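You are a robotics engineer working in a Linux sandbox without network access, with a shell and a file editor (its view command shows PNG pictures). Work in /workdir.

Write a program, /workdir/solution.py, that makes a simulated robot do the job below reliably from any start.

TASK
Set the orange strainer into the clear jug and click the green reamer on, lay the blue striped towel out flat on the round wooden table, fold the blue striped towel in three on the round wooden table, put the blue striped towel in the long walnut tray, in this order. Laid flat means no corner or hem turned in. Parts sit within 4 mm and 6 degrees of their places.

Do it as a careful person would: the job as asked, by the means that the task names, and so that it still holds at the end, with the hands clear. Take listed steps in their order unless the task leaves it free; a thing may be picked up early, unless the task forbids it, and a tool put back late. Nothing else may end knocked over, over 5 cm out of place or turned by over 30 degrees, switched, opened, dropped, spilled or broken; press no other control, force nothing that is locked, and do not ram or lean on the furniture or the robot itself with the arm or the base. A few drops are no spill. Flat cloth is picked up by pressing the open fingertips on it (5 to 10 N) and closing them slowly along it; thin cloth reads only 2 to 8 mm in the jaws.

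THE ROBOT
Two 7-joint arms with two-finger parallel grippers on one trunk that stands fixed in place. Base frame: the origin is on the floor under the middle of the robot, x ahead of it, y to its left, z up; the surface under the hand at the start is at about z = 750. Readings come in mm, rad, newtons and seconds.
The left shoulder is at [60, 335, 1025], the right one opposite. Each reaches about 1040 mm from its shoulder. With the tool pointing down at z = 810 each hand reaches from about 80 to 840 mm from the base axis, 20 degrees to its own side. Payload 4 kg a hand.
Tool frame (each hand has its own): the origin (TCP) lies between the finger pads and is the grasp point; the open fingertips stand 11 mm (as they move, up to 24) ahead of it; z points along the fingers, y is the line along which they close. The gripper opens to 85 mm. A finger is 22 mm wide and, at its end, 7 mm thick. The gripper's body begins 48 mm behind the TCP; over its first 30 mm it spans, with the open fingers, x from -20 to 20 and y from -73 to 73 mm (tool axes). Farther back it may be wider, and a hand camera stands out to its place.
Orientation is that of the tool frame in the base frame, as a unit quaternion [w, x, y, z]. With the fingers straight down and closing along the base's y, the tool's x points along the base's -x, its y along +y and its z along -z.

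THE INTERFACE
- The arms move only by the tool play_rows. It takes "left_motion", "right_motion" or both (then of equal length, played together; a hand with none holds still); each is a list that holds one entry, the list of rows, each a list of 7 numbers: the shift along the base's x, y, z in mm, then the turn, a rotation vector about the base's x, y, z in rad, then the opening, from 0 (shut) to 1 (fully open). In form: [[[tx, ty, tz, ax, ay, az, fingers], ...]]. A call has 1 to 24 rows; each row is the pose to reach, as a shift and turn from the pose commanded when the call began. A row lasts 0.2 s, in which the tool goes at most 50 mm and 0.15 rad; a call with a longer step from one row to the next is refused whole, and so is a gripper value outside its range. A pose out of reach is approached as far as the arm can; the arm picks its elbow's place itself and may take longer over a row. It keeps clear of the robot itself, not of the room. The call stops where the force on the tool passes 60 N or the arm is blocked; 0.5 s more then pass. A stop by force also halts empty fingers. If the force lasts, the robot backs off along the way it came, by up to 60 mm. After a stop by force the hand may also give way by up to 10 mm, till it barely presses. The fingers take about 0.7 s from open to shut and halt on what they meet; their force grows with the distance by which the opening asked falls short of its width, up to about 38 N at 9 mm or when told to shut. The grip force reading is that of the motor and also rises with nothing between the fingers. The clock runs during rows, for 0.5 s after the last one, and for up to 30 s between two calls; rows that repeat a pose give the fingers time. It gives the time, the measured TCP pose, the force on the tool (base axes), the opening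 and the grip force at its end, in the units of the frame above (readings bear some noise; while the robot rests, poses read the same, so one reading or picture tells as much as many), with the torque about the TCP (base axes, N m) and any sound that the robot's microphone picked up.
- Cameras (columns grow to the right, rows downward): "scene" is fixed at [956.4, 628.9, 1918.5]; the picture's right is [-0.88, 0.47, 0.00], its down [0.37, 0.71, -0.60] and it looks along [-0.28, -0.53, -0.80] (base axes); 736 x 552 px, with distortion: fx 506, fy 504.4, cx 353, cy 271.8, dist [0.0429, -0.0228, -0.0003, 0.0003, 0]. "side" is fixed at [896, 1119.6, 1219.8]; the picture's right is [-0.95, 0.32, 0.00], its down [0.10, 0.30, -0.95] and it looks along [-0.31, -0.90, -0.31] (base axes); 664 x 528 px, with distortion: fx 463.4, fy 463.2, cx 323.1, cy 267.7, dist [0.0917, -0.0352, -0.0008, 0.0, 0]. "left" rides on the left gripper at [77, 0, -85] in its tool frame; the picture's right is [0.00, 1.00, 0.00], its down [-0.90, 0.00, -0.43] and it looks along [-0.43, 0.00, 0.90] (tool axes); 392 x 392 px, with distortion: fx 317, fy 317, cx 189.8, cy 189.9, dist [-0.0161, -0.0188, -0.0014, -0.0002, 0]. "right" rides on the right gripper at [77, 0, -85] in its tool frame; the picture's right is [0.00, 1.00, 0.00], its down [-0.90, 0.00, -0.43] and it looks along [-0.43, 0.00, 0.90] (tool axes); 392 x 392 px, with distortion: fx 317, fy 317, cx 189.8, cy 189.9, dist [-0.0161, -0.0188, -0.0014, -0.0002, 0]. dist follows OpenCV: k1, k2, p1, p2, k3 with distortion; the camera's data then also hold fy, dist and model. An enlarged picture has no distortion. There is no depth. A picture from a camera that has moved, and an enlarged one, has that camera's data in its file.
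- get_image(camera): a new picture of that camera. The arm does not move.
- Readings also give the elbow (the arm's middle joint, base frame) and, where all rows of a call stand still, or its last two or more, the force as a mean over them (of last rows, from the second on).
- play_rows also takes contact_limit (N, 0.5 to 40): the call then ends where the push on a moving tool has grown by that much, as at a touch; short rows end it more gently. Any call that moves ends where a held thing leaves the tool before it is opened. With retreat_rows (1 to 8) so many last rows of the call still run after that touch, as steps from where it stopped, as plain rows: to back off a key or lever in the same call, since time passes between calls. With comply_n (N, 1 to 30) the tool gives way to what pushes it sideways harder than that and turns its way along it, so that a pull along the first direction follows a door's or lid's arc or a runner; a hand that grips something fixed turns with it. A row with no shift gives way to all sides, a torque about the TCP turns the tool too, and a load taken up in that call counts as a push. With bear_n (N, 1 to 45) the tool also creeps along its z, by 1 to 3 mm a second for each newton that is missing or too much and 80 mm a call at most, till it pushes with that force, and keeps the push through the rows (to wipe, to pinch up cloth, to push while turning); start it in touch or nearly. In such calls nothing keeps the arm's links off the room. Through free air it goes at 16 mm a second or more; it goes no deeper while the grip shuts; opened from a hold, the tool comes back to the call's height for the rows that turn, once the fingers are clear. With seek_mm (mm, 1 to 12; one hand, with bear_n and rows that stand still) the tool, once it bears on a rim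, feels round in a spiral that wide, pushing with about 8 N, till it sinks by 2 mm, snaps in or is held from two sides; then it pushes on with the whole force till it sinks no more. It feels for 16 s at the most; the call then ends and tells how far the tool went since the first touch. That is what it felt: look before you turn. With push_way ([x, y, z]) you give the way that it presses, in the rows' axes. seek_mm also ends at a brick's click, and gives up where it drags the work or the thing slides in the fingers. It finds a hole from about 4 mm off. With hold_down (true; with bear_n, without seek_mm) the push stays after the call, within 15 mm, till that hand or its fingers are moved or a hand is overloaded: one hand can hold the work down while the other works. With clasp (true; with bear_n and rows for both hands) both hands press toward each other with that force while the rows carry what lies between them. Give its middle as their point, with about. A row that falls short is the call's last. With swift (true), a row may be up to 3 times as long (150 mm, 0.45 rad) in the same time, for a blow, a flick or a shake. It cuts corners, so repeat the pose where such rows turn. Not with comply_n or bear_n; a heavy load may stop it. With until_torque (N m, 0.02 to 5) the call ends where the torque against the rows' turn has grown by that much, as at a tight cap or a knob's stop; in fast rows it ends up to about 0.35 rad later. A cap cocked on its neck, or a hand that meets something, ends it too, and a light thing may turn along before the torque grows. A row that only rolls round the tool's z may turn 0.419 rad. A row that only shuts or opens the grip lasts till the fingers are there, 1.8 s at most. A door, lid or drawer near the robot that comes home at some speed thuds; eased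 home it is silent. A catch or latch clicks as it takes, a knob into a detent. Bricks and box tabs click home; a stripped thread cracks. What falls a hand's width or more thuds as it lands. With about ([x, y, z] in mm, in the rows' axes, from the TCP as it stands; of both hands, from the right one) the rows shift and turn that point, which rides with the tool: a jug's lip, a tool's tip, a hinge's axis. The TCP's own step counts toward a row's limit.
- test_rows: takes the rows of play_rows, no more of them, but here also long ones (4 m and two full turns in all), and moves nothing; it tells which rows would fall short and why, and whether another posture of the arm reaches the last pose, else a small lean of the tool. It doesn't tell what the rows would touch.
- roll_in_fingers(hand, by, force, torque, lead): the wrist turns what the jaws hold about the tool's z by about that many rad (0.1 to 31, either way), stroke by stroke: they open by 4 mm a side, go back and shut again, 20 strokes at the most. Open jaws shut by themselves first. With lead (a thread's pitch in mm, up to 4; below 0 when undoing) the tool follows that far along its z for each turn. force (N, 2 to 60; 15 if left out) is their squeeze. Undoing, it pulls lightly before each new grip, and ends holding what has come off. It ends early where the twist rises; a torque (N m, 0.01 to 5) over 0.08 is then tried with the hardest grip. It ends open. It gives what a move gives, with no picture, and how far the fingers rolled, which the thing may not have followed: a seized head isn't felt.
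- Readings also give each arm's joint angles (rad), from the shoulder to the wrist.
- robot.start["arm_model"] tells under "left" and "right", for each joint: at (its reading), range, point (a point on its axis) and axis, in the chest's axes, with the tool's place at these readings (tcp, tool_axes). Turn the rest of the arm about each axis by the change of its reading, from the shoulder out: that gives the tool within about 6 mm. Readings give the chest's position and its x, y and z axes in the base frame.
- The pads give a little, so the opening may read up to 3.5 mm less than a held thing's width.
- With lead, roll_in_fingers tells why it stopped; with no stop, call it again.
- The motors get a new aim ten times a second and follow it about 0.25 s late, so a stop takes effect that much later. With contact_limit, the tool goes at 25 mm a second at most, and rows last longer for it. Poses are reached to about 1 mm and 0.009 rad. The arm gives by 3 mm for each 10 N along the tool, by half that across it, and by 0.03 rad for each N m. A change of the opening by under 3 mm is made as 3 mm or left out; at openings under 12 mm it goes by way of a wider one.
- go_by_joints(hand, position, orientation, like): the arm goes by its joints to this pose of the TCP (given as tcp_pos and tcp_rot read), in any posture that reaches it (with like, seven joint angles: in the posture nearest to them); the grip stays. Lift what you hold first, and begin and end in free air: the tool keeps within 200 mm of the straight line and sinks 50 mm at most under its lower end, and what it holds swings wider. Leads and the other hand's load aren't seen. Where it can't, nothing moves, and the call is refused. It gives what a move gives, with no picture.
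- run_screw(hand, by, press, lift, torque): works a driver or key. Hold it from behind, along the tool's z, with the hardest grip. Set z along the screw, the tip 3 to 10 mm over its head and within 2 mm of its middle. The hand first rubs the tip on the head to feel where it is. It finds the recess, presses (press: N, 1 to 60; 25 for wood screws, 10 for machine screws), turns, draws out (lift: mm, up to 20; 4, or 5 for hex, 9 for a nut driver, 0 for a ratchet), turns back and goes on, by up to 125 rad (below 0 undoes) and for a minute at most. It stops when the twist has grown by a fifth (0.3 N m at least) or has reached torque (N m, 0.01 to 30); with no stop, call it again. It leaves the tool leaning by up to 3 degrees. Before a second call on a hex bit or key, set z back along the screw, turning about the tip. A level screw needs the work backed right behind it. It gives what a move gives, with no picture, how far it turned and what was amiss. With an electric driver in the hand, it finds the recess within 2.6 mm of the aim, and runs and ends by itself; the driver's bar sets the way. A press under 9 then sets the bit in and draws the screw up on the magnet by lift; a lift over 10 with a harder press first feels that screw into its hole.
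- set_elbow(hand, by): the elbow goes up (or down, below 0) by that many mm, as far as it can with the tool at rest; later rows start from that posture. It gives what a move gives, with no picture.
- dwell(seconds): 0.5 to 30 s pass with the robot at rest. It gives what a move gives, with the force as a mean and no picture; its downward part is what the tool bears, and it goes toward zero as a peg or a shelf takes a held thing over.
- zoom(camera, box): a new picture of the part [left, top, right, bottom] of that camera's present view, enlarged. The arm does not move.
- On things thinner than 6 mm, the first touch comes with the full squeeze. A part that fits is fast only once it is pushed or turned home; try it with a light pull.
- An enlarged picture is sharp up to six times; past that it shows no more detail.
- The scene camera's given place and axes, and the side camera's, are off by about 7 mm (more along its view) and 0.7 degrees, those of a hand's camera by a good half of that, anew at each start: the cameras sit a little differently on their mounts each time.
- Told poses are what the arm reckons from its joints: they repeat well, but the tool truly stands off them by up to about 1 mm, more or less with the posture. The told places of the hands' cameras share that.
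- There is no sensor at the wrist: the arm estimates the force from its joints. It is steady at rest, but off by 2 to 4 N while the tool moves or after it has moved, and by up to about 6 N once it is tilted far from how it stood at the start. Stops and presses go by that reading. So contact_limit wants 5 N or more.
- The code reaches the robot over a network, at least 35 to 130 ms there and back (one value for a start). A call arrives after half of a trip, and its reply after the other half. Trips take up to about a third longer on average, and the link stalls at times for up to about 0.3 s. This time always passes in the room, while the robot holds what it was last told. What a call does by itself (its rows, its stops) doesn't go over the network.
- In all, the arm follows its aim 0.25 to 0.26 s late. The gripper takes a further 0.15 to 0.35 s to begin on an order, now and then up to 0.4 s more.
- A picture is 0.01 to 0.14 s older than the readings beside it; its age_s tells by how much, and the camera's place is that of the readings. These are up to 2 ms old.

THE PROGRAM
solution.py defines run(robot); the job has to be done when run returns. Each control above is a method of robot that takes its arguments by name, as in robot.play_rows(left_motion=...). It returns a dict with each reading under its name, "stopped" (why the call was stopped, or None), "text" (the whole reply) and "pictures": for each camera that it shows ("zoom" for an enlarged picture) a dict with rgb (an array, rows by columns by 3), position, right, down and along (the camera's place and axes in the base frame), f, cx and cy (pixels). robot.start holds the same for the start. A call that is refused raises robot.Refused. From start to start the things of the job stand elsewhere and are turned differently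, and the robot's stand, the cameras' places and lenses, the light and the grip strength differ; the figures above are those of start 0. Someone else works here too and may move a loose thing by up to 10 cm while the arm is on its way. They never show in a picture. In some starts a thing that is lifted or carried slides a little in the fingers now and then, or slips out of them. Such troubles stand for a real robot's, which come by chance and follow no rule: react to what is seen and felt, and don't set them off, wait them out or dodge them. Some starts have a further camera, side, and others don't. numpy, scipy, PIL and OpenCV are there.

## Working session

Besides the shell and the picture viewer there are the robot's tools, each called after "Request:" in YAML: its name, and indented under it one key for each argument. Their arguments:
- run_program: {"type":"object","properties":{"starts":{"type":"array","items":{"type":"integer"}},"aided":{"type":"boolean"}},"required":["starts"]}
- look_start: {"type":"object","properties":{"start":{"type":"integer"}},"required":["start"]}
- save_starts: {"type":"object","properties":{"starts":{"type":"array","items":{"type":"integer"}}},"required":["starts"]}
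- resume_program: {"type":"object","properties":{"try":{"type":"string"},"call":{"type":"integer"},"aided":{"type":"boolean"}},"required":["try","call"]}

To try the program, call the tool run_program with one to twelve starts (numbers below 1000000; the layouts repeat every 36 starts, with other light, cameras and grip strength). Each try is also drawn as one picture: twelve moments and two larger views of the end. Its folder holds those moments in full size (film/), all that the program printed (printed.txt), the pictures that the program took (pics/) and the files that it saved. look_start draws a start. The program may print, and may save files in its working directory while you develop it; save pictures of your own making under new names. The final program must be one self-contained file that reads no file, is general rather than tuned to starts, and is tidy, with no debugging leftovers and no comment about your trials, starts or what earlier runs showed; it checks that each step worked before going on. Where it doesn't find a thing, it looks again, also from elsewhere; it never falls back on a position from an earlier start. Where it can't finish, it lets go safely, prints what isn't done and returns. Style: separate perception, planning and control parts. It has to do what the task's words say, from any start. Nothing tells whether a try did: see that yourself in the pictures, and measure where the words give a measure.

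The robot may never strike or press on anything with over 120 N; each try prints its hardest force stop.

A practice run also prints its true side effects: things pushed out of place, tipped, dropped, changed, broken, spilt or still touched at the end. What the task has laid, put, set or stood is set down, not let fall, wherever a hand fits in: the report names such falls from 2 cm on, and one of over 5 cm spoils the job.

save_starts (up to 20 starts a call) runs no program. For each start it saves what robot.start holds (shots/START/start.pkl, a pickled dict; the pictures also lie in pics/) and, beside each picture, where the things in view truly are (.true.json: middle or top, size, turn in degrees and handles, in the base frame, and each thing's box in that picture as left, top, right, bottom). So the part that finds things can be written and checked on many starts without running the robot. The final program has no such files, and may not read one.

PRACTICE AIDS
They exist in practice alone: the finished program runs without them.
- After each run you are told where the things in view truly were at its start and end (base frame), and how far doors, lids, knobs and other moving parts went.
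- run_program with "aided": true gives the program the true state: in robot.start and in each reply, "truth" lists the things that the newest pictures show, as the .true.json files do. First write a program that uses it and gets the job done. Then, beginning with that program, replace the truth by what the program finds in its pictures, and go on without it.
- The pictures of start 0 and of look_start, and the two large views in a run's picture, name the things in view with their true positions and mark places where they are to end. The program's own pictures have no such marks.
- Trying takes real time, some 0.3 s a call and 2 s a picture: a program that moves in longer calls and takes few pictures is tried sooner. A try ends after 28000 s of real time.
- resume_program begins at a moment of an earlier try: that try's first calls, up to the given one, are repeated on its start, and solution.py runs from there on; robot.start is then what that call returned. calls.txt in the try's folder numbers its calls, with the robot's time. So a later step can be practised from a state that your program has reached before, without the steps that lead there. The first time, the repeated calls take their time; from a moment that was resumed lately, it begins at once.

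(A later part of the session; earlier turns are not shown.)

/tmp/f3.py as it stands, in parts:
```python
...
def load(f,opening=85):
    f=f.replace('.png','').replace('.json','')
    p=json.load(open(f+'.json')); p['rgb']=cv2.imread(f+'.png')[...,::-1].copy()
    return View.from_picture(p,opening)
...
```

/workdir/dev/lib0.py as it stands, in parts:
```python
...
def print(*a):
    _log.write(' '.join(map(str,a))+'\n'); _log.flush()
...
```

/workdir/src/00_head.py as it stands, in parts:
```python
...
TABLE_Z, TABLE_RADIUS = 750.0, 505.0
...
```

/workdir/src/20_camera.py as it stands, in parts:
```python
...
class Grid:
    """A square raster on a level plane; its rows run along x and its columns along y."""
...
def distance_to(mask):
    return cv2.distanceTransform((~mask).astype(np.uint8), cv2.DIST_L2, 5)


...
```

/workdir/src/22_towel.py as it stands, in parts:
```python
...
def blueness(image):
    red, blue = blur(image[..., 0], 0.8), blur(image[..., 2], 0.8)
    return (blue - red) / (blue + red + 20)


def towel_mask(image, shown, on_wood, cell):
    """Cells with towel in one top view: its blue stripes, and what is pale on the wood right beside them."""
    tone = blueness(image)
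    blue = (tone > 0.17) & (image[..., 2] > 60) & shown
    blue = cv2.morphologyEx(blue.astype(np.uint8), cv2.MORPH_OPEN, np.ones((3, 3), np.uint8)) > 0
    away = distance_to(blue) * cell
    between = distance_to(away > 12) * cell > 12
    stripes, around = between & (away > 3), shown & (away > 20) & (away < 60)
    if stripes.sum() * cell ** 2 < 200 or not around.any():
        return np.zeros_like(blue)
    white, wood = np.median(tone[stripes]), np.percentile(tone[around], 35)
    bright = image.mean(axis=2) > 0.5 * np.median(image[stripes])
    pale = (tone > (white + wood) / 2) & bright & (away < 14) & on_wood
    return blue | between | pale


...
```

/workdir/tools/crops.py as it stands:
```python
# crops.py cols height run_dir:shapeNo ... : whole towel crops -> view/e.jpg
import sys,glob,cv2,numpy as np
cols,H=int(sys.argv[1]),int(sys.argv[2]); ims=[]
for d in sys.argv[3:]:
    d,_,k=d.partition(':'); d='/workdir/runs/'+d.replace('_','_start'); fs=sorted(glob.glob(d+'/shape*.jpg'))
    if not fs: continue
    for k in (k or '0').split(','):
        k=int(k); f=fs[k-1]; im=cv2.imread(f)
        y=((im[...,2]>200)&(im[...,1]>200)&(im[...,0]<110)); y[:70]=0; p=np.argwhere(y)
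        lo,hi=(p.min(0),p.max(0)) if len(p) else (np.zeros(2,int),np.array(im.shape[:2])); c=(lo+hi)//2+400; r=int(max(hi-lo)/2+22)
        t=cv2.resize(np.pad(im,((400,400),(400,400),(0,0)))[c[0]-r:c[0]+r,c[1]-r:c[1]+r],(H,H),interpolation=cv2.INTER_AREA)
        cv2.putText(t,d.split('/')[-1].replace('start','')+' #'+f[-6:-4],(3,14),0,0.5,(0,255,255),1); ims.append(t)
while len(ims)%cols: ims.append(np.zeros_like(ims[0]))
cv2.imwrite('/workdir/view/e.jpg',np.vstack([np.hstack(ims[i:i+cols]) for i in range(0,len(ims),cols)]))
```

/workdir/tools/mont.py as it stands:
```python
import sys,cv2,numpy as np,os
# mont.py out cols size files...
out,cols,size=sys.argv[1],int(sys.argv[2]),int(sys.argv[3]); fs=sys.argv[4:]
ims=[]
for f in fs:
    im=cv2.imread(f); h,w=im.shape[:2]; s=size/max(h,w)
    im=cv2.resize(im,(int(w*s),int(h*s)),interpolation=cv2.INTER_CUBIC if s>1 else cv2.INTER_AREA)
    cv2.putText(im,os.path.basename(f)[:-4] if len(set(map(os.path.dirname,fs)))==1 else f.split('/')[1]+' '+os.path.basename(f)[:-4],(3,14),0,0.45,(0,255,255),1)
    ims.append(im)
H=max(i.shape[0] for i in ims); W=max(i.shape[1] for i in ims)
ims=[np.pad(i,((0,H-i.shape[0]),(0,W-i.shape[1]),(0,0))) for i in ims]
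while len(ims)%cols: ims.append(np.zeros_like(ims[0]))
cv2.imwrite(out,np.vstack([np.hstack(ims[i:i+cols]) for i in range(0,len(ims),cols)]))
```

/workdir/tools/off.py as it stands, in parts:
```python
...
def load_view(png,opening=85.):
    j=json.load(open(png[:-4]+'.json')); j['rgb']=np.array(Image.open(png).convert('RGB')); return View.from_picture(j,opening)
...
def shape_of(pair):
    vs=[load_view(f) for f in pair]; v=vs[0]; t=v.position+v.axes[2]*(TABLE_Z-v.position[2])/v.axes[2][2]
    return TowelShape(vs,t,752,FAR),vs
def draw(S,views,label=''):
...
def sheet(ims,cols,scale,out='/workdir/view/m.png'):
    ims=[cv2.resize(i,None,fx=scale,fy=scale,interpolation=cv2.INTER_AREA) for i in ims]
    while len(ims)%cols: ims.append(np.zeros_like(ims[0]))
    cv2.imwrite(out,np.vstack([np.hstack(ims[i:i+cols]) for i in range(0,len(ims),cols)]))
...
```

```bash
cd /workdir && ls runs/076_start333/pics | grep png | tail -40 | tr '\n' ' '; python3 tools/mont.py view/m.png 4 392 runs/076_start333/pics/087_right.png runs/076_start333/pics/090_right.png runs/076_start333/pics/099_right.png runs/076_start333/pics/101_right.png; python3 tools/seq.py 076 x | head -60
```

```text
054_right.png 058_right.png 063_right.png 065_right.png 069_right.png 076_right.png 087_right.png 090_right.png 099_right.png 101_right.png 104_right.png 106_right.png 120_right.png 123_right.png 139_left.png 141_left.png 157_left.png 159_left.png 167_right.png 169_right.png 171_right.png 174_right.png 189_left.png 191_left.png 200_left.png 202_left.png 220_right.png 222_right.png 239_right.png 241_right.png 247_right.png 249_right.png 267_right.png 269_right.png 284_right.png 286_right.png 300_right.png 312_right.png 314_right.png 316_right.png 076_start329 loosen | IN #3 g14/71 pull #4 g10/69 FOLD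 #5 A0.33 154x305 d0.005 STOW #6 A0.31 153x299 d0.000 END 363.0
076_start330 loosen | IN #3 g11/59 pull #4 g11/59 stroke (noway) stroke (noway) | OUT <what was held has slipped> #5 g9/67 FOLD #6 A0.32 147x304 d0.000 STOW #7 A0.33 155x305 d0.005 END 416.1
076_start332 loosen | IN #3 A0.83 #4 A0.83 | OUT #5 g10/62 pull #6 g17/0 #7 g7/66 FOLD #8 A0.33 151x307 d0.011 STOW #9 A0.29 312x178 d0.714 draw #10 A0.12 <the end of the towel is not in view> #11 A0.46 #12 A0.44 #13 A0.45 draw #14 A0.16 #15 A0.15 | OUT #16 A0.86 | IN #17 A0.85 #18 A0.86 | IN #19 A0.83 draw #20 A0.17 draw #21 A0.20 #22 A0.22 | OUT #23 g12/51 STOP END 876.9
076_start333 <the reamer is no longer where it was seen> loosen #2 A0.52 draw #3 A0.18 #4 A0.14 <the left hand finds no way to [ 642. -421. > #5 A0.50 #6 A0.54 draw #7 A0.13 draw #8 A0.20 #9 A0.20 | OUT #10 g13/68 pull #11 g8/67 stroke (noway) stroke (noway) | IN #12 g11/60 FOLD #13 A0.32 157x295 d0.000 STOW #14 A0.29 159x275 d0.000 END 656.5
076_start334 loosen | IN #3 g20/67 pull #4 g8/70 FOLD #5 A0.35 164x304 d0.027 STOW #6 A0.35 160x301 d0.000 END 346.1
076_start335 loosen | IN #3 g18/51 pull #4 g10/63 FOLD #5 A0.35 165x302 d0.004 STOW #6 A0.35 165x299 d0.000 END 354.0
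076_start336 loosen | IN #3 g12/76 FOLD #4 A0.38 184x302 d0.000 draw #5 A0.26 draw #6 A0.26 #7 A0.23 | OUT #8 g15/49 pull #9 g9/0 #10 g7/48 stroke #11 g9/0 #12 g9/48 stroke #13 g10/48 #14 g9/46 | IN #15 g5/81 pull #16 g4/80 stroke (noway) stroke (noway) | OUT #17 g23/49 pull #18 g22/41 #19 g21/0 stroke #20 g13/0 #21 g13/36 stroke #22 g13/0 #23 g14/41 | OUT #24 g15/37 pull #25 g11/0 #26 g11/42 stroke #27 g10/0 #28 g9/44 STOP END 828.3
076_start338 loosen | IN #3 g14/38 pull #4 g12/57 stroke (noway) stroke (noway) | OUT #5 A0.85 draw #6 A0.13 draw #7 A0.20 #8 A0.16 | OUT <what was held has slipped> #9 A0.27 draw #10 A0.12 draw #11 A0.13 draw #12 A0.14 <the towel has not come open> #13 A0.33 #14 A0.33 draw #15 A0.12 #16 A0.15 <the left hand finds no way to [ 677. -331. > #17 A0.49 #18 A0.55 | OUT #19 g20/39 pull #20 g14/48 stroke #21 g14/50 STOP END 819.0
076_start339 loosen | IN #3 g13/71 pull #4 g6/72 FOLD #5 A0.31 149x302 d0.000 STOW #6 A0.38 243x297 d0.008 draw #7 A0.08 draw #8 A0.10 draw #9 A0.11 <the towel has not come open> #10 A0.36 367x189 d0.981 #11 A0.38 381x192 d0.985 draw #12 A0.18 draw #13 A0.16 draw #14 A0.17 #15 A0.15 <the left hand finds no way to [ 621. -376. > #16 A0.48 #17 A0.53 draw #18 A0.23 #19 A0.24 | OUT #20 g7/68 pull #21 g8/0 #22 g6/72 FOLD #23 A0.32 154x304 d0.001 STOP END 855.0
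076_start341 loosen | IN #3 g17/43 pull #4 g9/66 FOLD #5 A0.32 150x306 d0.000 STOW #6 A0.33 158x304 d0.006 END 354.1
076_start342 loosen | IN #3 g9/74 FOLD #4 A0.35 162x300 d0.004 STOW #5 A0.34 160x297 d0.000 END 343.8
076_start343 loosen | IN #3 g14/72 pull #4 g11/73 FOLD #5 A0.33 157x308 d0.001 STOW #6 A0.34 160x309 d0.000 END 356.6
```

View /workdir/view/m.png

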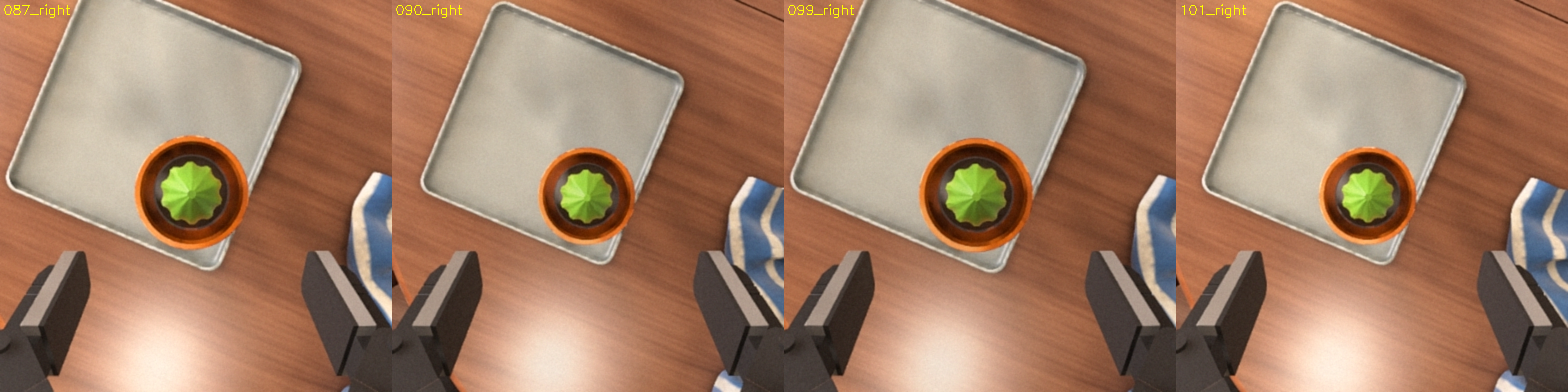

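```bash
cd /workdir && python3 tools/mont.py view/m.png 4 392 runs/076_start333/pics/104_right.png runs/076_start333/pics/106_right.png runs/076_start333/pics/120_right.png runs/076_start333/pics/123_right.png; python3 tools/crops.py 4 392 076_333:1,2,5,6; grep -n "## shape" runs/076_start333/log.txt | cut -c1-200 | head
```

```text
102:## shape 1 A0.151 156x185 q125x159/31/55 h[134] d0.767 cut 0 [([545, -282], -1, 0), ([607, -330], 1, 0), ([589, -364], 1, 0), ([599, -414], -1, 0), ([712, -359], -1, 0), ([690, -223], 1, 1)] 
118:## shape 2 A0.516 443x210 q409x199/79/86 h[146] d0.221 cut 0 [([527, -313], 1, 0), ([566, -319], 1, 0), ([588, -316], -1, 0), ([594, -335], -1, 0), ([523, -345], -1, 0), ([524, -377], 1, 0)] 
134:## shape 3 A0.182 217x163 q118x141/17/0 h[] d0.674 cut 176 [([705, -240], 1, 0), ([588, -209], -1, 1), ([562, -311], 1, 0)] 
154:## shape 4 A0.141 166x237 q0x0/inf/0 h[] d0.087 cut 438 [([668, -423], 1, 1)] 
165:## shape 5 A0.504 468x245 q0x0/inf/0 h[] d0.981 cut 216 [([463, -605], 1, 0), ([665, -422], 1, 1), ([622, -263], -1, 1)] 
168:## shape 6 A0.542 498x243 q0x0/inf/69 h[269, 255] d0.978 cut 0 [([428, -587], 1, 0), ([470, -608], -1, 0), ([666, -422], 1, 0), ([623, -261], -1, 1), ([452, -108], -1, 1), ([417, -109], 1, 0)] 
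184:## shape 7 A0.134 245x152 q0x0/inf/51 h[] d0.989 cut 139 [([674, -366], 1, 1), ([731, -241], 1, 0), ([675, -230], 1, 0), ([558, -230], 1, 0), ([527, -248], -1, 0)] 
194:## shape 8 A0.201 283x144 q0x0/inf/0 h[162] d0.947 cut 126 [([531, -292], -1, 0), ([659, -186], -1, 1), ([509, -248], 1, 1)] 
216:## shape 9 A0.205 258x169 q0x0/inf/0 h[] d0.926 cut 439 [([643, -252], -1, 1)] 
235:## shape 10 A0.898 446x293 q415x271/13/68 h[297] d0.012 cut 0 [([454, -481], 1, 1), ([881, -442], -1, 0), ([884, -167], 1, 0), ([461, -188], -1, 1)] 
```

View /workdir/view/m.png

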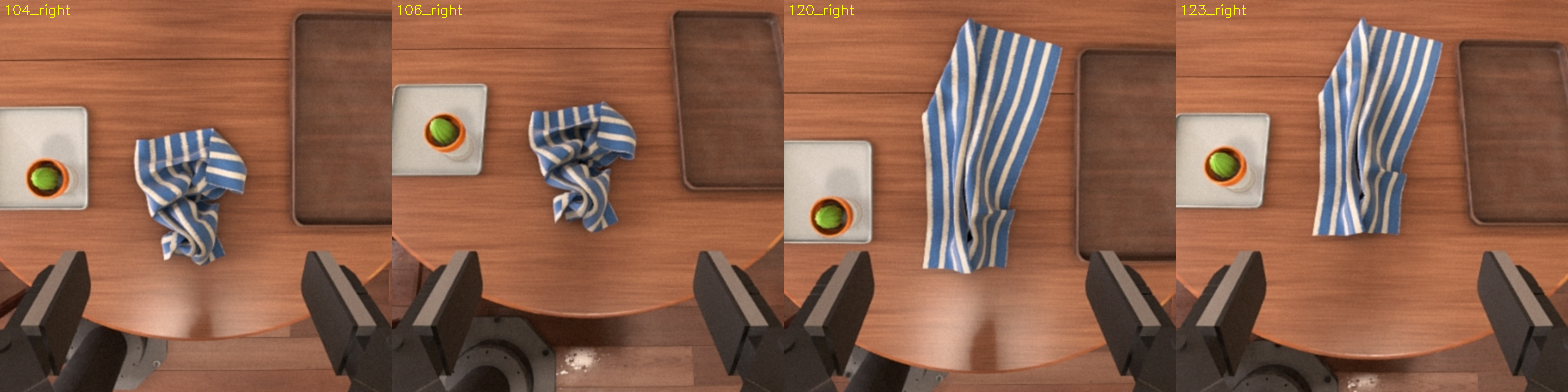

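View /workdir/view/e.jpg

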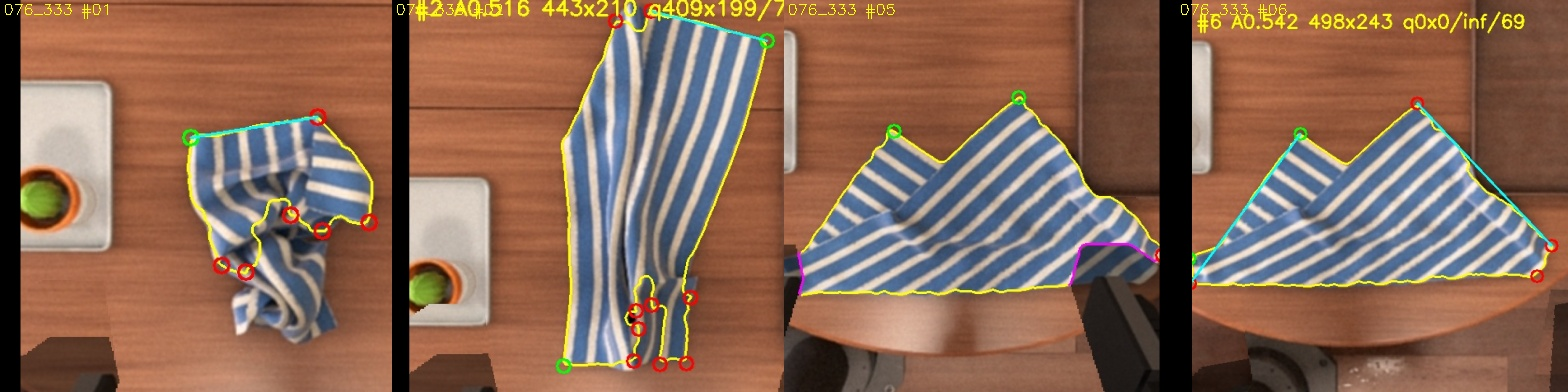

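```bash
cd /workdir && cat > tools/tones.py <<'E'
import sys; sys.path.insert(0,'/workdir/tools')
from off import *
def towel_pairs(d):
    # pairs of right views from > 450 mm above the table
    fs=[f for f in sorted(glob.glob(d+'/pics/*_right.png')) if json.load(open(f[:-4]+'.json'))['position'][2]>1220 and int(os.path.basename(f)[:3])>30]
    out=[]; i=0
    while i<len(fs)-1:
        a,b=(int(os.path.basename(f)[:3]) for f in fs[i:i+2])
        if b-a<=3: out.append(fs[i:i+2]); i+=2
        else: i+=1
    return out
if __name__=='__main__':
  for d in sorted(glob.glob('runs/076_*')+glob.glob('runs/057_*')):
    ps=towel_pairs(d)
    if len(ps)<2: continue
    v=load_view(ps[1][0]); t=v.position+v.axes[2]*(TABLE_Z-v.position[2])/v.axes[2][2]
    g=Grid(t,450.,1.,752); image,shown=g.draw(v); tone=blueness(image)
    blue=(tone>0.17)&(image[...,2]>60)&shown
    blue=cv2.morphologyEx(blue.astype(np.uint8),cv2.MORPH_OPEN,np.ones((3,3),np.uint8))>0
    away=distance_to(blue); between=distance_to(away>12)>12
    stripes,around=between&(away>3),shown&(away>20)&(away<60)
    far=shown&(away>40)
    print(d[-7:],len(ps),'blue %.2f %.2f %.2f'%tuple(np.percentile(tone[blue],[10,50,90])),'white %.2f'%np.median(tone[stripes]),'wood %.2f'%np.percentile(tone[around],35),'far99 %.2f %.2f'%tuple(np.percentile(tone[far],[97,99.8])))
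E
python3 tools/tones.py
```

```text
tart200 6 blue 0.21 0.34 0.37 white 0.00 wood -0.30 far99 0.02 0.04
tart217 6 blue 0.20 0.27 0.30 white -0.07 wood -0.37 far99 -0.03 -0.00
tart240 70 blue 0.20 0.28 0.31 white -0.01 wood -0.34 far99 -0.00 0.00
tart245 8 blue 0.20 0.30 0.33 white -0.04 wood -0.35 far99 -0.01 0.00
tart256 11 blue 0.21 0.32 0.37 white -0.02 wood -0.32 far99 0.03 0.05
tart287 56 blue 0.21 0.30 0.35 white -0.04 wood -0.35 far99 0.01 0.02
tart295 7 blue 0.21 0.33 0.36 white -0.02 wood -0.30 far99 0.01 0.03
tart302 61 blue 0.21 0.34 0.36 white -0.01 wood -0.30 far99 0.02 0.04
tart311 43 blue 0.21 0.34 0.37 white -0.00 wood -0.28 far99 0.03 0.06
tart329 6 blue 0.20 0.30 0.34 white -0.03 wood -0.33 far99 0.00 0.02
tart330 7 blue 0.21 0.35 0.40 white 0.00 wood -0.27 far99 0.05 0.08
tart332 17 blue 0.20 0.30 0.33 white -0.03 wood -0.34 far99 -0.01 0.02
tart333 9 blue 0.20 0.26 0.29 white -0.08 wood -0.39 far99 -0.06 -0.05
tart334 6 blue 0.21 0.35 0.40 white 0.02 wood -0.26 far99 0.06 0.07
tart335 6 blue 0.20 0.31 0.35 white -0.01 wood -0.31 far99 0.00 0.02
tart336 25 blue 0.21 0.32 0.35 white -0.00 wood -0.32 far99 0.01 0.01
tart338 13 blue 0.21 0.33 0.35 white 0.00 wood -0.31 far99 0.01 0.03
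tart339 14 blue 0.20 0.28 0.31 white -0.02 wood -0.34 far99 -0.01 -0.00
tart341 6 blue 0.20 0.29 0.35 white -0.03 wood -0.35 far99 0.02 0.03
tart342 5 blue 0.21 0.32 0.37 white -0.01 wood -0.30 far99 0.03 0.07
tart343 6 blue 0.20 0.32 0.37 white -0.01 wood -0.30 far99 0.01 0.03
```

```bash
cd /workdir && cp -r src src_bak_0500 && python3 - <<'E'
import re
p='src/22_towel.py'; s=open(p).read()
s=s.replace('''    tone = blueness(image)
    blue = (tone > 0.17) & (image[..., 2] > 60) & shown
    blue = cv2''','''    tone, lit = blueness(image), shown & (image[..., 2] > 50)
    bluish = tone[lit & (tone > 0.13)]
    blue = lit & (tone > (np.percentile(bluish, 60) - 0.19 if bluish.size > 500 else 1))
    blue = cv2''')
open(p,'w').write(s)
E
cat > tools/t1.py <<'E'
import sys; sys.path.insert(0,'/workdir/tools')
from tones import *
ims=[]
for d in sys.argv[1:]:
    d,_,ks=d.partition(':')
    ps=towel_pairs('runs/'+d.replace('_','_start'))
    for k in map(int,ks.split(',')):
        try:
            S,vs=shape_of(ps[k]); ims.append(draw(S,vs,d[4:]+':%d'%k))
        except StepFailed as e: print(d,k,e)
sheet(ims,6,0.55)
E
python3 tools/t1.py 076_333:0,1 057_217:0,1 076_330:0,1 076_334:0,1 076_339:0,1 076_341:0,1
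```

```text
(no output)
```

View /workdir/view/m.png

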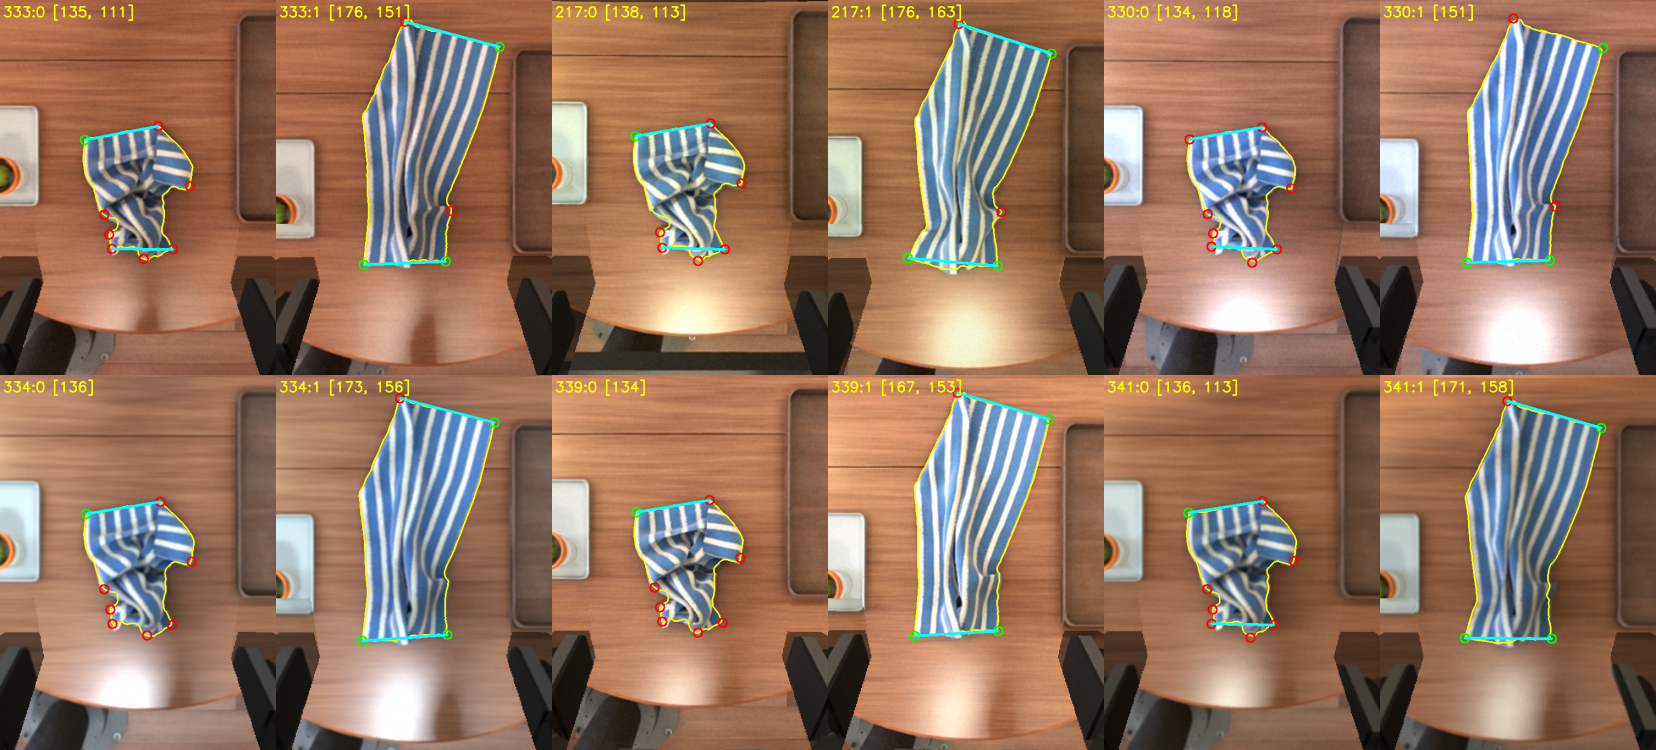

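```bash
cd /workdir && cat tools/stows.py; python3 tools/stows.py 076 057 075 074 073 072 2>/dev/null | head -80; grep -n -A22 ">> stow" runs/076_start332/log.txt | cut -c1-200 | head -40; grep -n -A22 ">> stow" runs/076_start339/log.txt | cut -c1-200 | head -40
```

```text
import sys,glob,re
for d in sorted(sum([glob.glob('/workdir/runs/%s_*'%b) for b in sys.argv[1:]],[])):
    L=open(d+'/log.txt').read().split('\n')
    for i,l in enumerate(L):
        if l.startswith('>> stow') and not L[i-1].startswith('>> stow'):
            j=next((j for j in range(i,len(L)) if L[j].startswith('## shape')),None)
            if j is None: continue
            k=next((k for k in range(i,j) if L[k].startswith('>> let_go')),j)
            ws=[re.search(r'\| r \[(.*?)\] F\[(.*?)\] w([\d.]+)',x) for x in L[i:k]]; ws=[w for w in ws if w]
            print(d.split('/')[-1],L[i-1].split()[4],'->',' '.join(L[j].split()[3:5]),re.search(r' d0\.\d+S?',L[j]).group(0) if ' d0.' in L[j] else '',' '.join('%s/%.0f'%(w.group(3),float(w.group(2).split()[2])) for w in ws[1:]))
057_start200 162x304 -> A0.328 157x312  70.8/3 71.3/6 46.8/15 46.3/10 20.9/16 19.9/6 4.8/5 4.3/-1 4.3/-1 4.3/-1 4.3/0 4.1/-0
057_start217 163x305 -> A0.311 161x280  69.6/4 70.1/6 48.0/16 47.2/10 22.7/15 22.1/6 6.4/6 6.4/-0 6.4/-1 6.4/1 6.4/0 6.1/-0
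057_start245 157x302 -> A0.309 169x310  70.0/4 70.4/8 44.4/20 46.4/10 19.6/14 19.1/3 4.0/5 4.0/1 4.0/0 4.0/-0 4.0/1 4.0/2
057_start256 164x303 -> A0.334 171x314  71.5/9 47.5/15 47.3/11 22.1/15 21.1/8 6.0/9 5.5/-2 5.5/-3 5.5/-1 5.5/-0 5.3/-3
057_start295 155x308 -> A0.312 159x295  69.6/3 70.0/4 47.6/14 46.9/8 23.1/14 22.4/4 6.3/6 5.2/-2 5.2/-1 5.2/-1 5.2/-1 5.2/-1
057_start311 150x306 -> A0.273 190x267  70.5/6 46.4/16 46.1/11 22.3/14 22.0/7 10.7/8 10.4/1 10.4/0 10.4/-1 2.0/1 2.0/0
076_start329 154x305 -> A0.309 153x299  d0.000 70.3/2 71.8/9 47.9/16 47.6/11 22.8/19 22.0/7 5.9/7 5.6/0 5.6/-1 5.6/1 5.2/0 5.2/-0
076_start330 147x304 -> A0.329 155x305  d0.005 71.2/8 47.2/17 47.2/11 21.2/14 20.8/6 6.0/8 6.0/-2 6.0/-0 6.0/-2 5.2/0 5.2/1
076_start332 151x307 -> A0.292 312x178  d0.714 71.6/9 47.6/17 46.8/13 22.8/19 22.0/7 10.0/8 8.8/-3 8.8/-0 8.8/-0 8.8/-1 8.4/0
076_start333 157x295 -> A0.293 159x275  d0.000 69.9/4 70.8/9 47.1/21 46.5/12 22.8/18 22.1/5 5.3/6 4.8/1 4.8/2 4.8/3 4.8/1 4.8/3
076_start334 164x304 -> A0.347 160x301  d0.000 69.6/3 70.0/5 47.6/16 47.2/11 22.0/15 21.6/5 6.0/7 6.0/-1 6.0/-2 5.6/-1 5.6/-0 5.6/-0
076_start335 165x302 -> A0.347 165x299  d0.000 70.6/6 46.8/14 46.4/10 20.7/12 20.3/3 6.2/5 5.9/1 5.9/1 5.9/0 5.1/2 5.1/2
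076_start339 149x302 -> A0.382 243x297  d0.008 70.5/5 70.5/6 48.1/14 46.7/11 23.2/14 22.0/6 11.2/7 10.8/-2 10.8/-1 10.8/1 4.0/0 4.0/2
076_start341 150x306 -> A0.331 158x304  d0.006 70.7/11 47.6/18 47.2/13 22.4/18 21.7/7 9.4/6 9.1/0 9.1/1 9.1/-1 9.1/1 8.4/-0
076_start342 162x300 -> A0.338 160x297  d0.000 70.5/3 71.2/7 47.6/18 47.2/10 22.0/15 21.6/4 6.4/6 6.0/-2 6.0/-2 6.0/-1 5.2/-0 5.2/0
076_start343 157x308 -> A0.340 160x309  d0.000 70.0/5 47.3/14 46.9/10 21.1/16 20.4/5 5.1/6 5.1/0 5.1/0 5.1/-0 5.1/2 5.1/-0
181:>> stow call 160 t359
182->> pinch call 160 t359
183-    161  364.2 n15 | r [ 493.6 -426.4  796.2] F[1.6 0.3 2.1] w70.4 g0 s6 J-5,38
184-    162  366.6 n9 | r [ 494.  -425.   767.1] F[-0.1  3.1  9.4] w71.6 g4 s6 J-6,41
185-    163  367.9 n1 | r [ 496.2 -423.6  772.7] F[ 0.1  4.8 17.2] w47.6 g6 s5 J-7,41
186-    164  368.7 n1 | r [ 496.2 -425.   773.4] F[ 3.6  2.6 12.9] w46.8 g3 s5 J-7,41
187-    165  370.6 n1 | r [ 497. -423.  776.] F[-1.   8.5 18.6] w22.8 g4 s6 J-6,40
188-    166  371.4 n1 | r [ 495.7 -425.2  776.2] F[1.7 4.5 6.9] w22.0 g2 s6 J-6,40
189-    167  372.7 n1 | r [ 495.5 -426.8  776.9] F[2.9 2.4 7.7] w10.0 g30 s6 J-6,40
190-    168  373.9 n3 | r [ 494.3 -426.   798.4] F[ 1.   3.3 -2.7] w8.8 g28 s6 J-5,37
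191-    169  376.9 n11 | r [ 487.3 -335.8 1096.5] F[ 1.   0.8 -0.5] w8.8 g27 s5 J10,15
192-    170  380.7 n11 | r [ 663.9 -544.2 1131.5] F[ 1.3  2.1 -0.4] w8.8 g28 s14 J-14,41
193-    172  387.2 n23 | r [ 499.9 -554.8 1010.1] F[ 1.8  1.3 -0.8] w8.8 g26 s-1 J-28,24
194-    173  392.6 n23 | r [ 801.7 -559.1  805. ] F[1.3 2.1 0.4] w8.4 g26 s-11 J-28,59
195->> let_go call 173 t393
196-    174  393.5 n2 | r [ 801.2 -558.8  788. ] F[ 2.4  2.1 -1.2] w8.4 g26 s-12 J-28,61
197-    175  395.1 n5 | r [ 801.5 -558.6  800.8] F[ 1.2  1.7 -1.4] w61.6 g0 s-11 J-28,59
198-    176  396.4 n3 | r [ 781.4 -558.7  854.7] F[-0.4  2.4 -0.7] w61.6 g0 s-11 J-29,53
199-    177  402.6 n21 | l [ 489.9  445.4 1024. ] F[-1.5  1.4 -0.9] w82.8 g0 s-24 J19,25 | r [ 844.1 -559.5  828.7] F[ 0.   1.5 -0.1] w49.6 g0 s7 J-17,68
200-    178  405.8 n13 | r [ 843.3 -559.   778.8] F[2.  1.5 2.4] w50.0 g0 s6 J-17,71
201-    179  406.5 n1 | r [ 843.3 -559.   778.7] F[0.2 2.  4.3] w50.0 g0 s6 J-17,71
202-    180  407.5 n2 | r [ 852.2 -559.8  778.7] F[-0.3  2.5  4.8] w50.0 g1 s7 J-17,73
203-    181  408.4 n2 | r [ 852.4 -559.6  814.7] F[ 1.1  2.4 -1.2] w49.6 g0 s7 J-17,71
151:>> stow call 131 t300
152->> pinch call 131 t300
153-    132  304.7 n12 | r [ 489.9 -163.1  796. ] F[-0.2 -0.1  0.8] w69.9 g0 s2 J24,39
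154-    133  307.4 n9 | r [ 490.3 -163.   768.9] F[-1.   0.6  4.7] w70.5 g1 s2 J24,42 stopped in row 9 (right hand): CONTACT
155-    134  308.2 n1 | r [ 490.3 -162.8  768.7] F[-1.1  0.1  5.7] w70.5 g1 s2 J24,42
156-    135  309.6 n1 | r [ 492.  -165.2  773.1] F[-0.9 -3.5 14.4] w48.1 g4 s3 J25,41
157-    136  311.0 n1 | r [ 491.9 -165.   773.9] F[ 0.7 -2.9 10.9] w46.7 g3 s2 J24,41
158-    137  312.6 n1 | r [ 492.2 -164.9  776.1] F[-0.5 -2.3 13.8] w23.2 g3 s2 J24,41
159-    138  314.5 n1 | r [ 491.4 -162.7  776.5] F[ 0.4 -0.9  6.3] w22.0 g1 s2 J24,41
160-    139  315.9 n1 | r [ 490.6 -163.7  776.8] F[ 0.3 -1.   6.9] w11.2 g30 s2 J24,41
161-    140  317.1 n3 | r [ 489.5 -162.8  798.9] F[ 0.   0.  -1.5] w10.8 g30 s2 J24,39
162-    141  320.1 n11 | r [ 488.5 -251.4 1094.8] F[ 0.3 -0.2 -0.8] w10.8 g29 s2 J15,17
163-    142  323.8 n13 | r [ 657.4 -535.4 1127.8] F[0.6 0.1 1.3] w10.8 g30 s9 J-14,37
164-    144  330.5 n20 | r [ 548.5 -554.6  977.2] F[-0.7 -0.2  0.1] w4.0 g9 s16 J-10,32
165-    145  335.1 n20 | r [ 801.  -557.2  805.6] F[ 1.9 -0.3  2.4] w4.0 g10 s3 J-20,58
166->> let_go call 145 t335
167-    146  336.1 n2 | r [ 800.2 -557.9  787.4] F[ 1.1 -0.6  2.9] w4.0 g9 s2 J-21,59
168-    147  337.7 n5 | r [ 799.9 -557.9  800.9] F[ 0.7 -0.8  2.2] w61.6 g0 s2 J-20,58
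169-    148  339.0 n3 | r [ 781.1 -557.5  854. ] F[ 0.8 -0.2  2.7] w61.6 g0 s4 J-20,52
170-    149  345.2 n21 | l [ 489.5  445.8 1023.1] F[-1.3 -1.3 -0.8] w85.1 g0 s-20 J16,24 | r [ 843.5 -559.   828.2] F[ 0.5 -0.5  2. ] w49.6 g0 s-5 J-20,68
171-    150  348.4 n13 | r [ 843.2 -558.7  781.2] F[-0.8  1.1  7.6] w50.0 g1 s-4 J-20,71
172-    151  349.4 n2 | r [ 852.4 -558.6  781.2] F[-2.1 -0.6  5.6] w50.0 g0 s-5 J-19,73
173-    152  350.4 n2 | r [ 851.9 -558.1  815.9] F[ 0.3 -0.3  1.7] w49.6 g0 s-5 J-19,71
```

```bash
cd /workdir && python3 tools/crops.py 6 270 076_332:8,9 076_339:5,6 076_336:3,4 076_329:5,6 076_334:5,6 076_342:4,5
```

```text
(no output)
```

View /workdir/view/e.jpg

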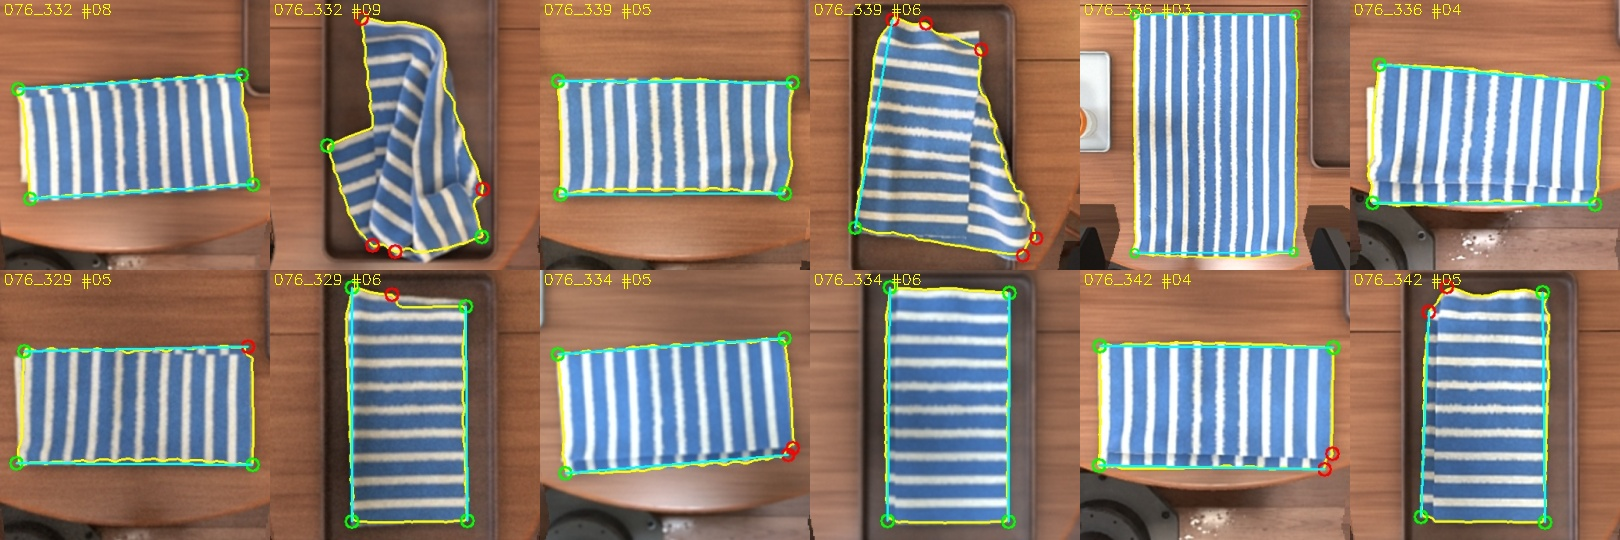

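```bash
cd /workdir && python3 tools/crops.py 5 330 076_338:3,4,5 076_332:3,5 076_330:3,4,5 076_333:10,11 076_336:8,15,17,24,28; grep -A3 "## shape [345] " runs/076_start338/log.txt | cut -c1-250; cat dev/t14.py | head -40; cat dev/claim.py
```

```text
## shape 3 A0.929 440x300 q395x298/14/38 h[298] d0.001 cut 0 [([434, -383], 1, 0), ([803, -374], -1, 0), ([840, -88], 1, 1), ([410, -90], -1, 0)] 
>> pull_straight call 106 t231
    107  238.4 n19 | l [804.4 -99.7 824. ] F[ 1.7  0.3 -2.1] w20.5 g0 s6 J28,66 | r [ 812.1 -356.4  823.6] F[ 0.2  1.3 -0.7] w20.0 g0 s13 J5,61
    108  241.7 n13 | l [804.9 -99.3 776.8] F[ 1.7 -0.3  1. ] w20.5 g0 s6 J28,70 | r [ 811.9 -356.3  776.4] F[0.5 1.7 1.5] w20.0 g0 s13 J4,64
--
## shape 4 A0.914 446x300 q380x296/12/57 h[296, 293] d0.000 cut 0 [([436, -352], 1, 0), ([807, -375], -1, 0), ([887, -90], 1, 1), ([447, -66], -1, 1)] 
>> stroke_corner_out call 115 t253
!! stroke_corner_out: NoWay('more is amiss than a corner')
>> stroke_corner_out call 115 t253
--
## shape 5 A0.851 409x307 q376x286/15/64 h[294, 288] d0.006 cut 0 [([597, -432], 1, 1), ([952, -345], -1, 1), ([916, -67], 1, 0), ([524, -153], -1, 1)] 
>> pinch call 134 t308
    135  315.3 n22 | r [ 547.6 -169.7  800.9] F[1.  1.2 0.8] w45.1 g0 s18 J34,45
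    136  317.7 n9 | r [ 548.7 -169.4  772.7] F[0.3 0.9 7.4] w46.0 g1 s18 J33,48
# stations: along offset from far, left, height offset from hang, tilt (left hand higher)
VARIANTS={
 'obl':[(-60,30,45,0),(0,70,30,0),(-70,0,-25,0),(-100,-25,-45,0)],
 'zip':[(-60,-20,55,40),(0,-40,45,40),(-100,-40,-35,40),(-140,-30,-70,30)],
 'zipobl':[(-60,0,55,40),(0,10,45,40),(-45,10,8,40),(-100,-45,-35,40),(-140,-50,-70,30)],
 'dfirst':[(-60,60,55,-30),(0,100,45,-30),(-55,40,0,-30),(-110,35,-45,-30)],
}
def carry_tilted(self, stations, tilts, span, across, lean):
    start, line = (self.arms.pose["left"] + self.arms.pose["right"])[PLACE] / 2, self.held_line()
    turn = wrap(across - angle_of(line))
    middles = [start + (stations[0] - start) * share for share in (0.25, 0.5, 0.75)] + list(stations)
    shares = [0.25, 0.5, 0.75] + [1.0] * len(stations); tilts=[0,0,tilts[0]/2]+list(tilts)
    halves = [at_height(direction(angle_of(line) + share * turn) * np.sqrt((norm(line) + share * (span - norm(line)))**2-t*t) / 2,t/2) for share,t in zip(shares,tilts)]
    waypoints = {}
    for hand in HANDS:
        pose, inward = self.arms.pose[hand], across + 180 * (hand == "left")
        miss = inward - pose[YAW] - turn
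        yaw = pose[YAW] + turn + wrap(miss, 180)
        yaw = self.within_roll(hand, yaw, stations[-1][:2] + SIDE[hand] * halves[-1][:2])
        waypoints[hand] = [altered(pose, SIDE[hand] * half, place=middle, yaw=pose[YAW] + share * (yaw - pose[YAW])) for middle, half, share in zip(middles, halves, shares)]
    ends = self.planner.best_pair({hand: self.planner.leaning(waypoints[hand][-1], lean) for hand in HANDS})
    waypoints = {hand: waypoints[hand][:-1] + [ends[hand]] for hand in HANDS}
    self.place.carry(waypoints, CARRY, keep_end=True)
N=[0]
def lay_inward(self):
    N[0]+=1; hang = HANGING_LENGTH; S=VARIANTS[V]
    far = next(along for along in range(FARTHEST_HANG, 0, -10) if all(self.planner.reaches(
        hand, self.lane.at(along, S[1][1]+SIDE[hand] * HEM_SPAN / 2, hang + S[1][2]+SIDE[hand]*S[1][3]/2)) for hand in HANDS))
    end = np.clip(far - hang - 55, 5, 20); log('   far',far)
    st=[(far+a,l,hang+h,t) for a,l,h,t in S]+[(far-280,S[-1][1]/4,175,0),(end+40,0,50,0),(end,0,38,0)]
    span = np.clip(norm(self.held_line()), HEM_SPAN - 8, HEM_SPAN + 15); slope=np.tan(np.radians(LAYING_SKEW))
    carry_tilted(self,[self.lane.at(a,l+slope*(a-end),h) for a,l,h,t in st],[s[3] for s in st],span,self.lane.angle+90+LAYING_SKEW,-HEM_LEAN*self.lane.axis)
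    self.let_go(HANDS, HEM_RELEASE_HEIGHT)
TowelWork.lay_inward=lay_inward; trace(TowelWork,'lay_inward')
def run(robot):
    global V
    robot=Spy(robot); V=list(VARIANTS)[claim()%len(VARIANTS)]; log('Variant',V)
    w=Workplace(robot)
    for h in HANDS: w.untwist(h)
    truth_into(w)
import os
def claim():
    base='/workdir/dev/claims'
    os.makedirs(base,exist_ok=True)
    for i in range(100):
        try: os.mkdir(base+'/%d'%i); log('claimed',i); return i
        except FileExistsError: pass
```

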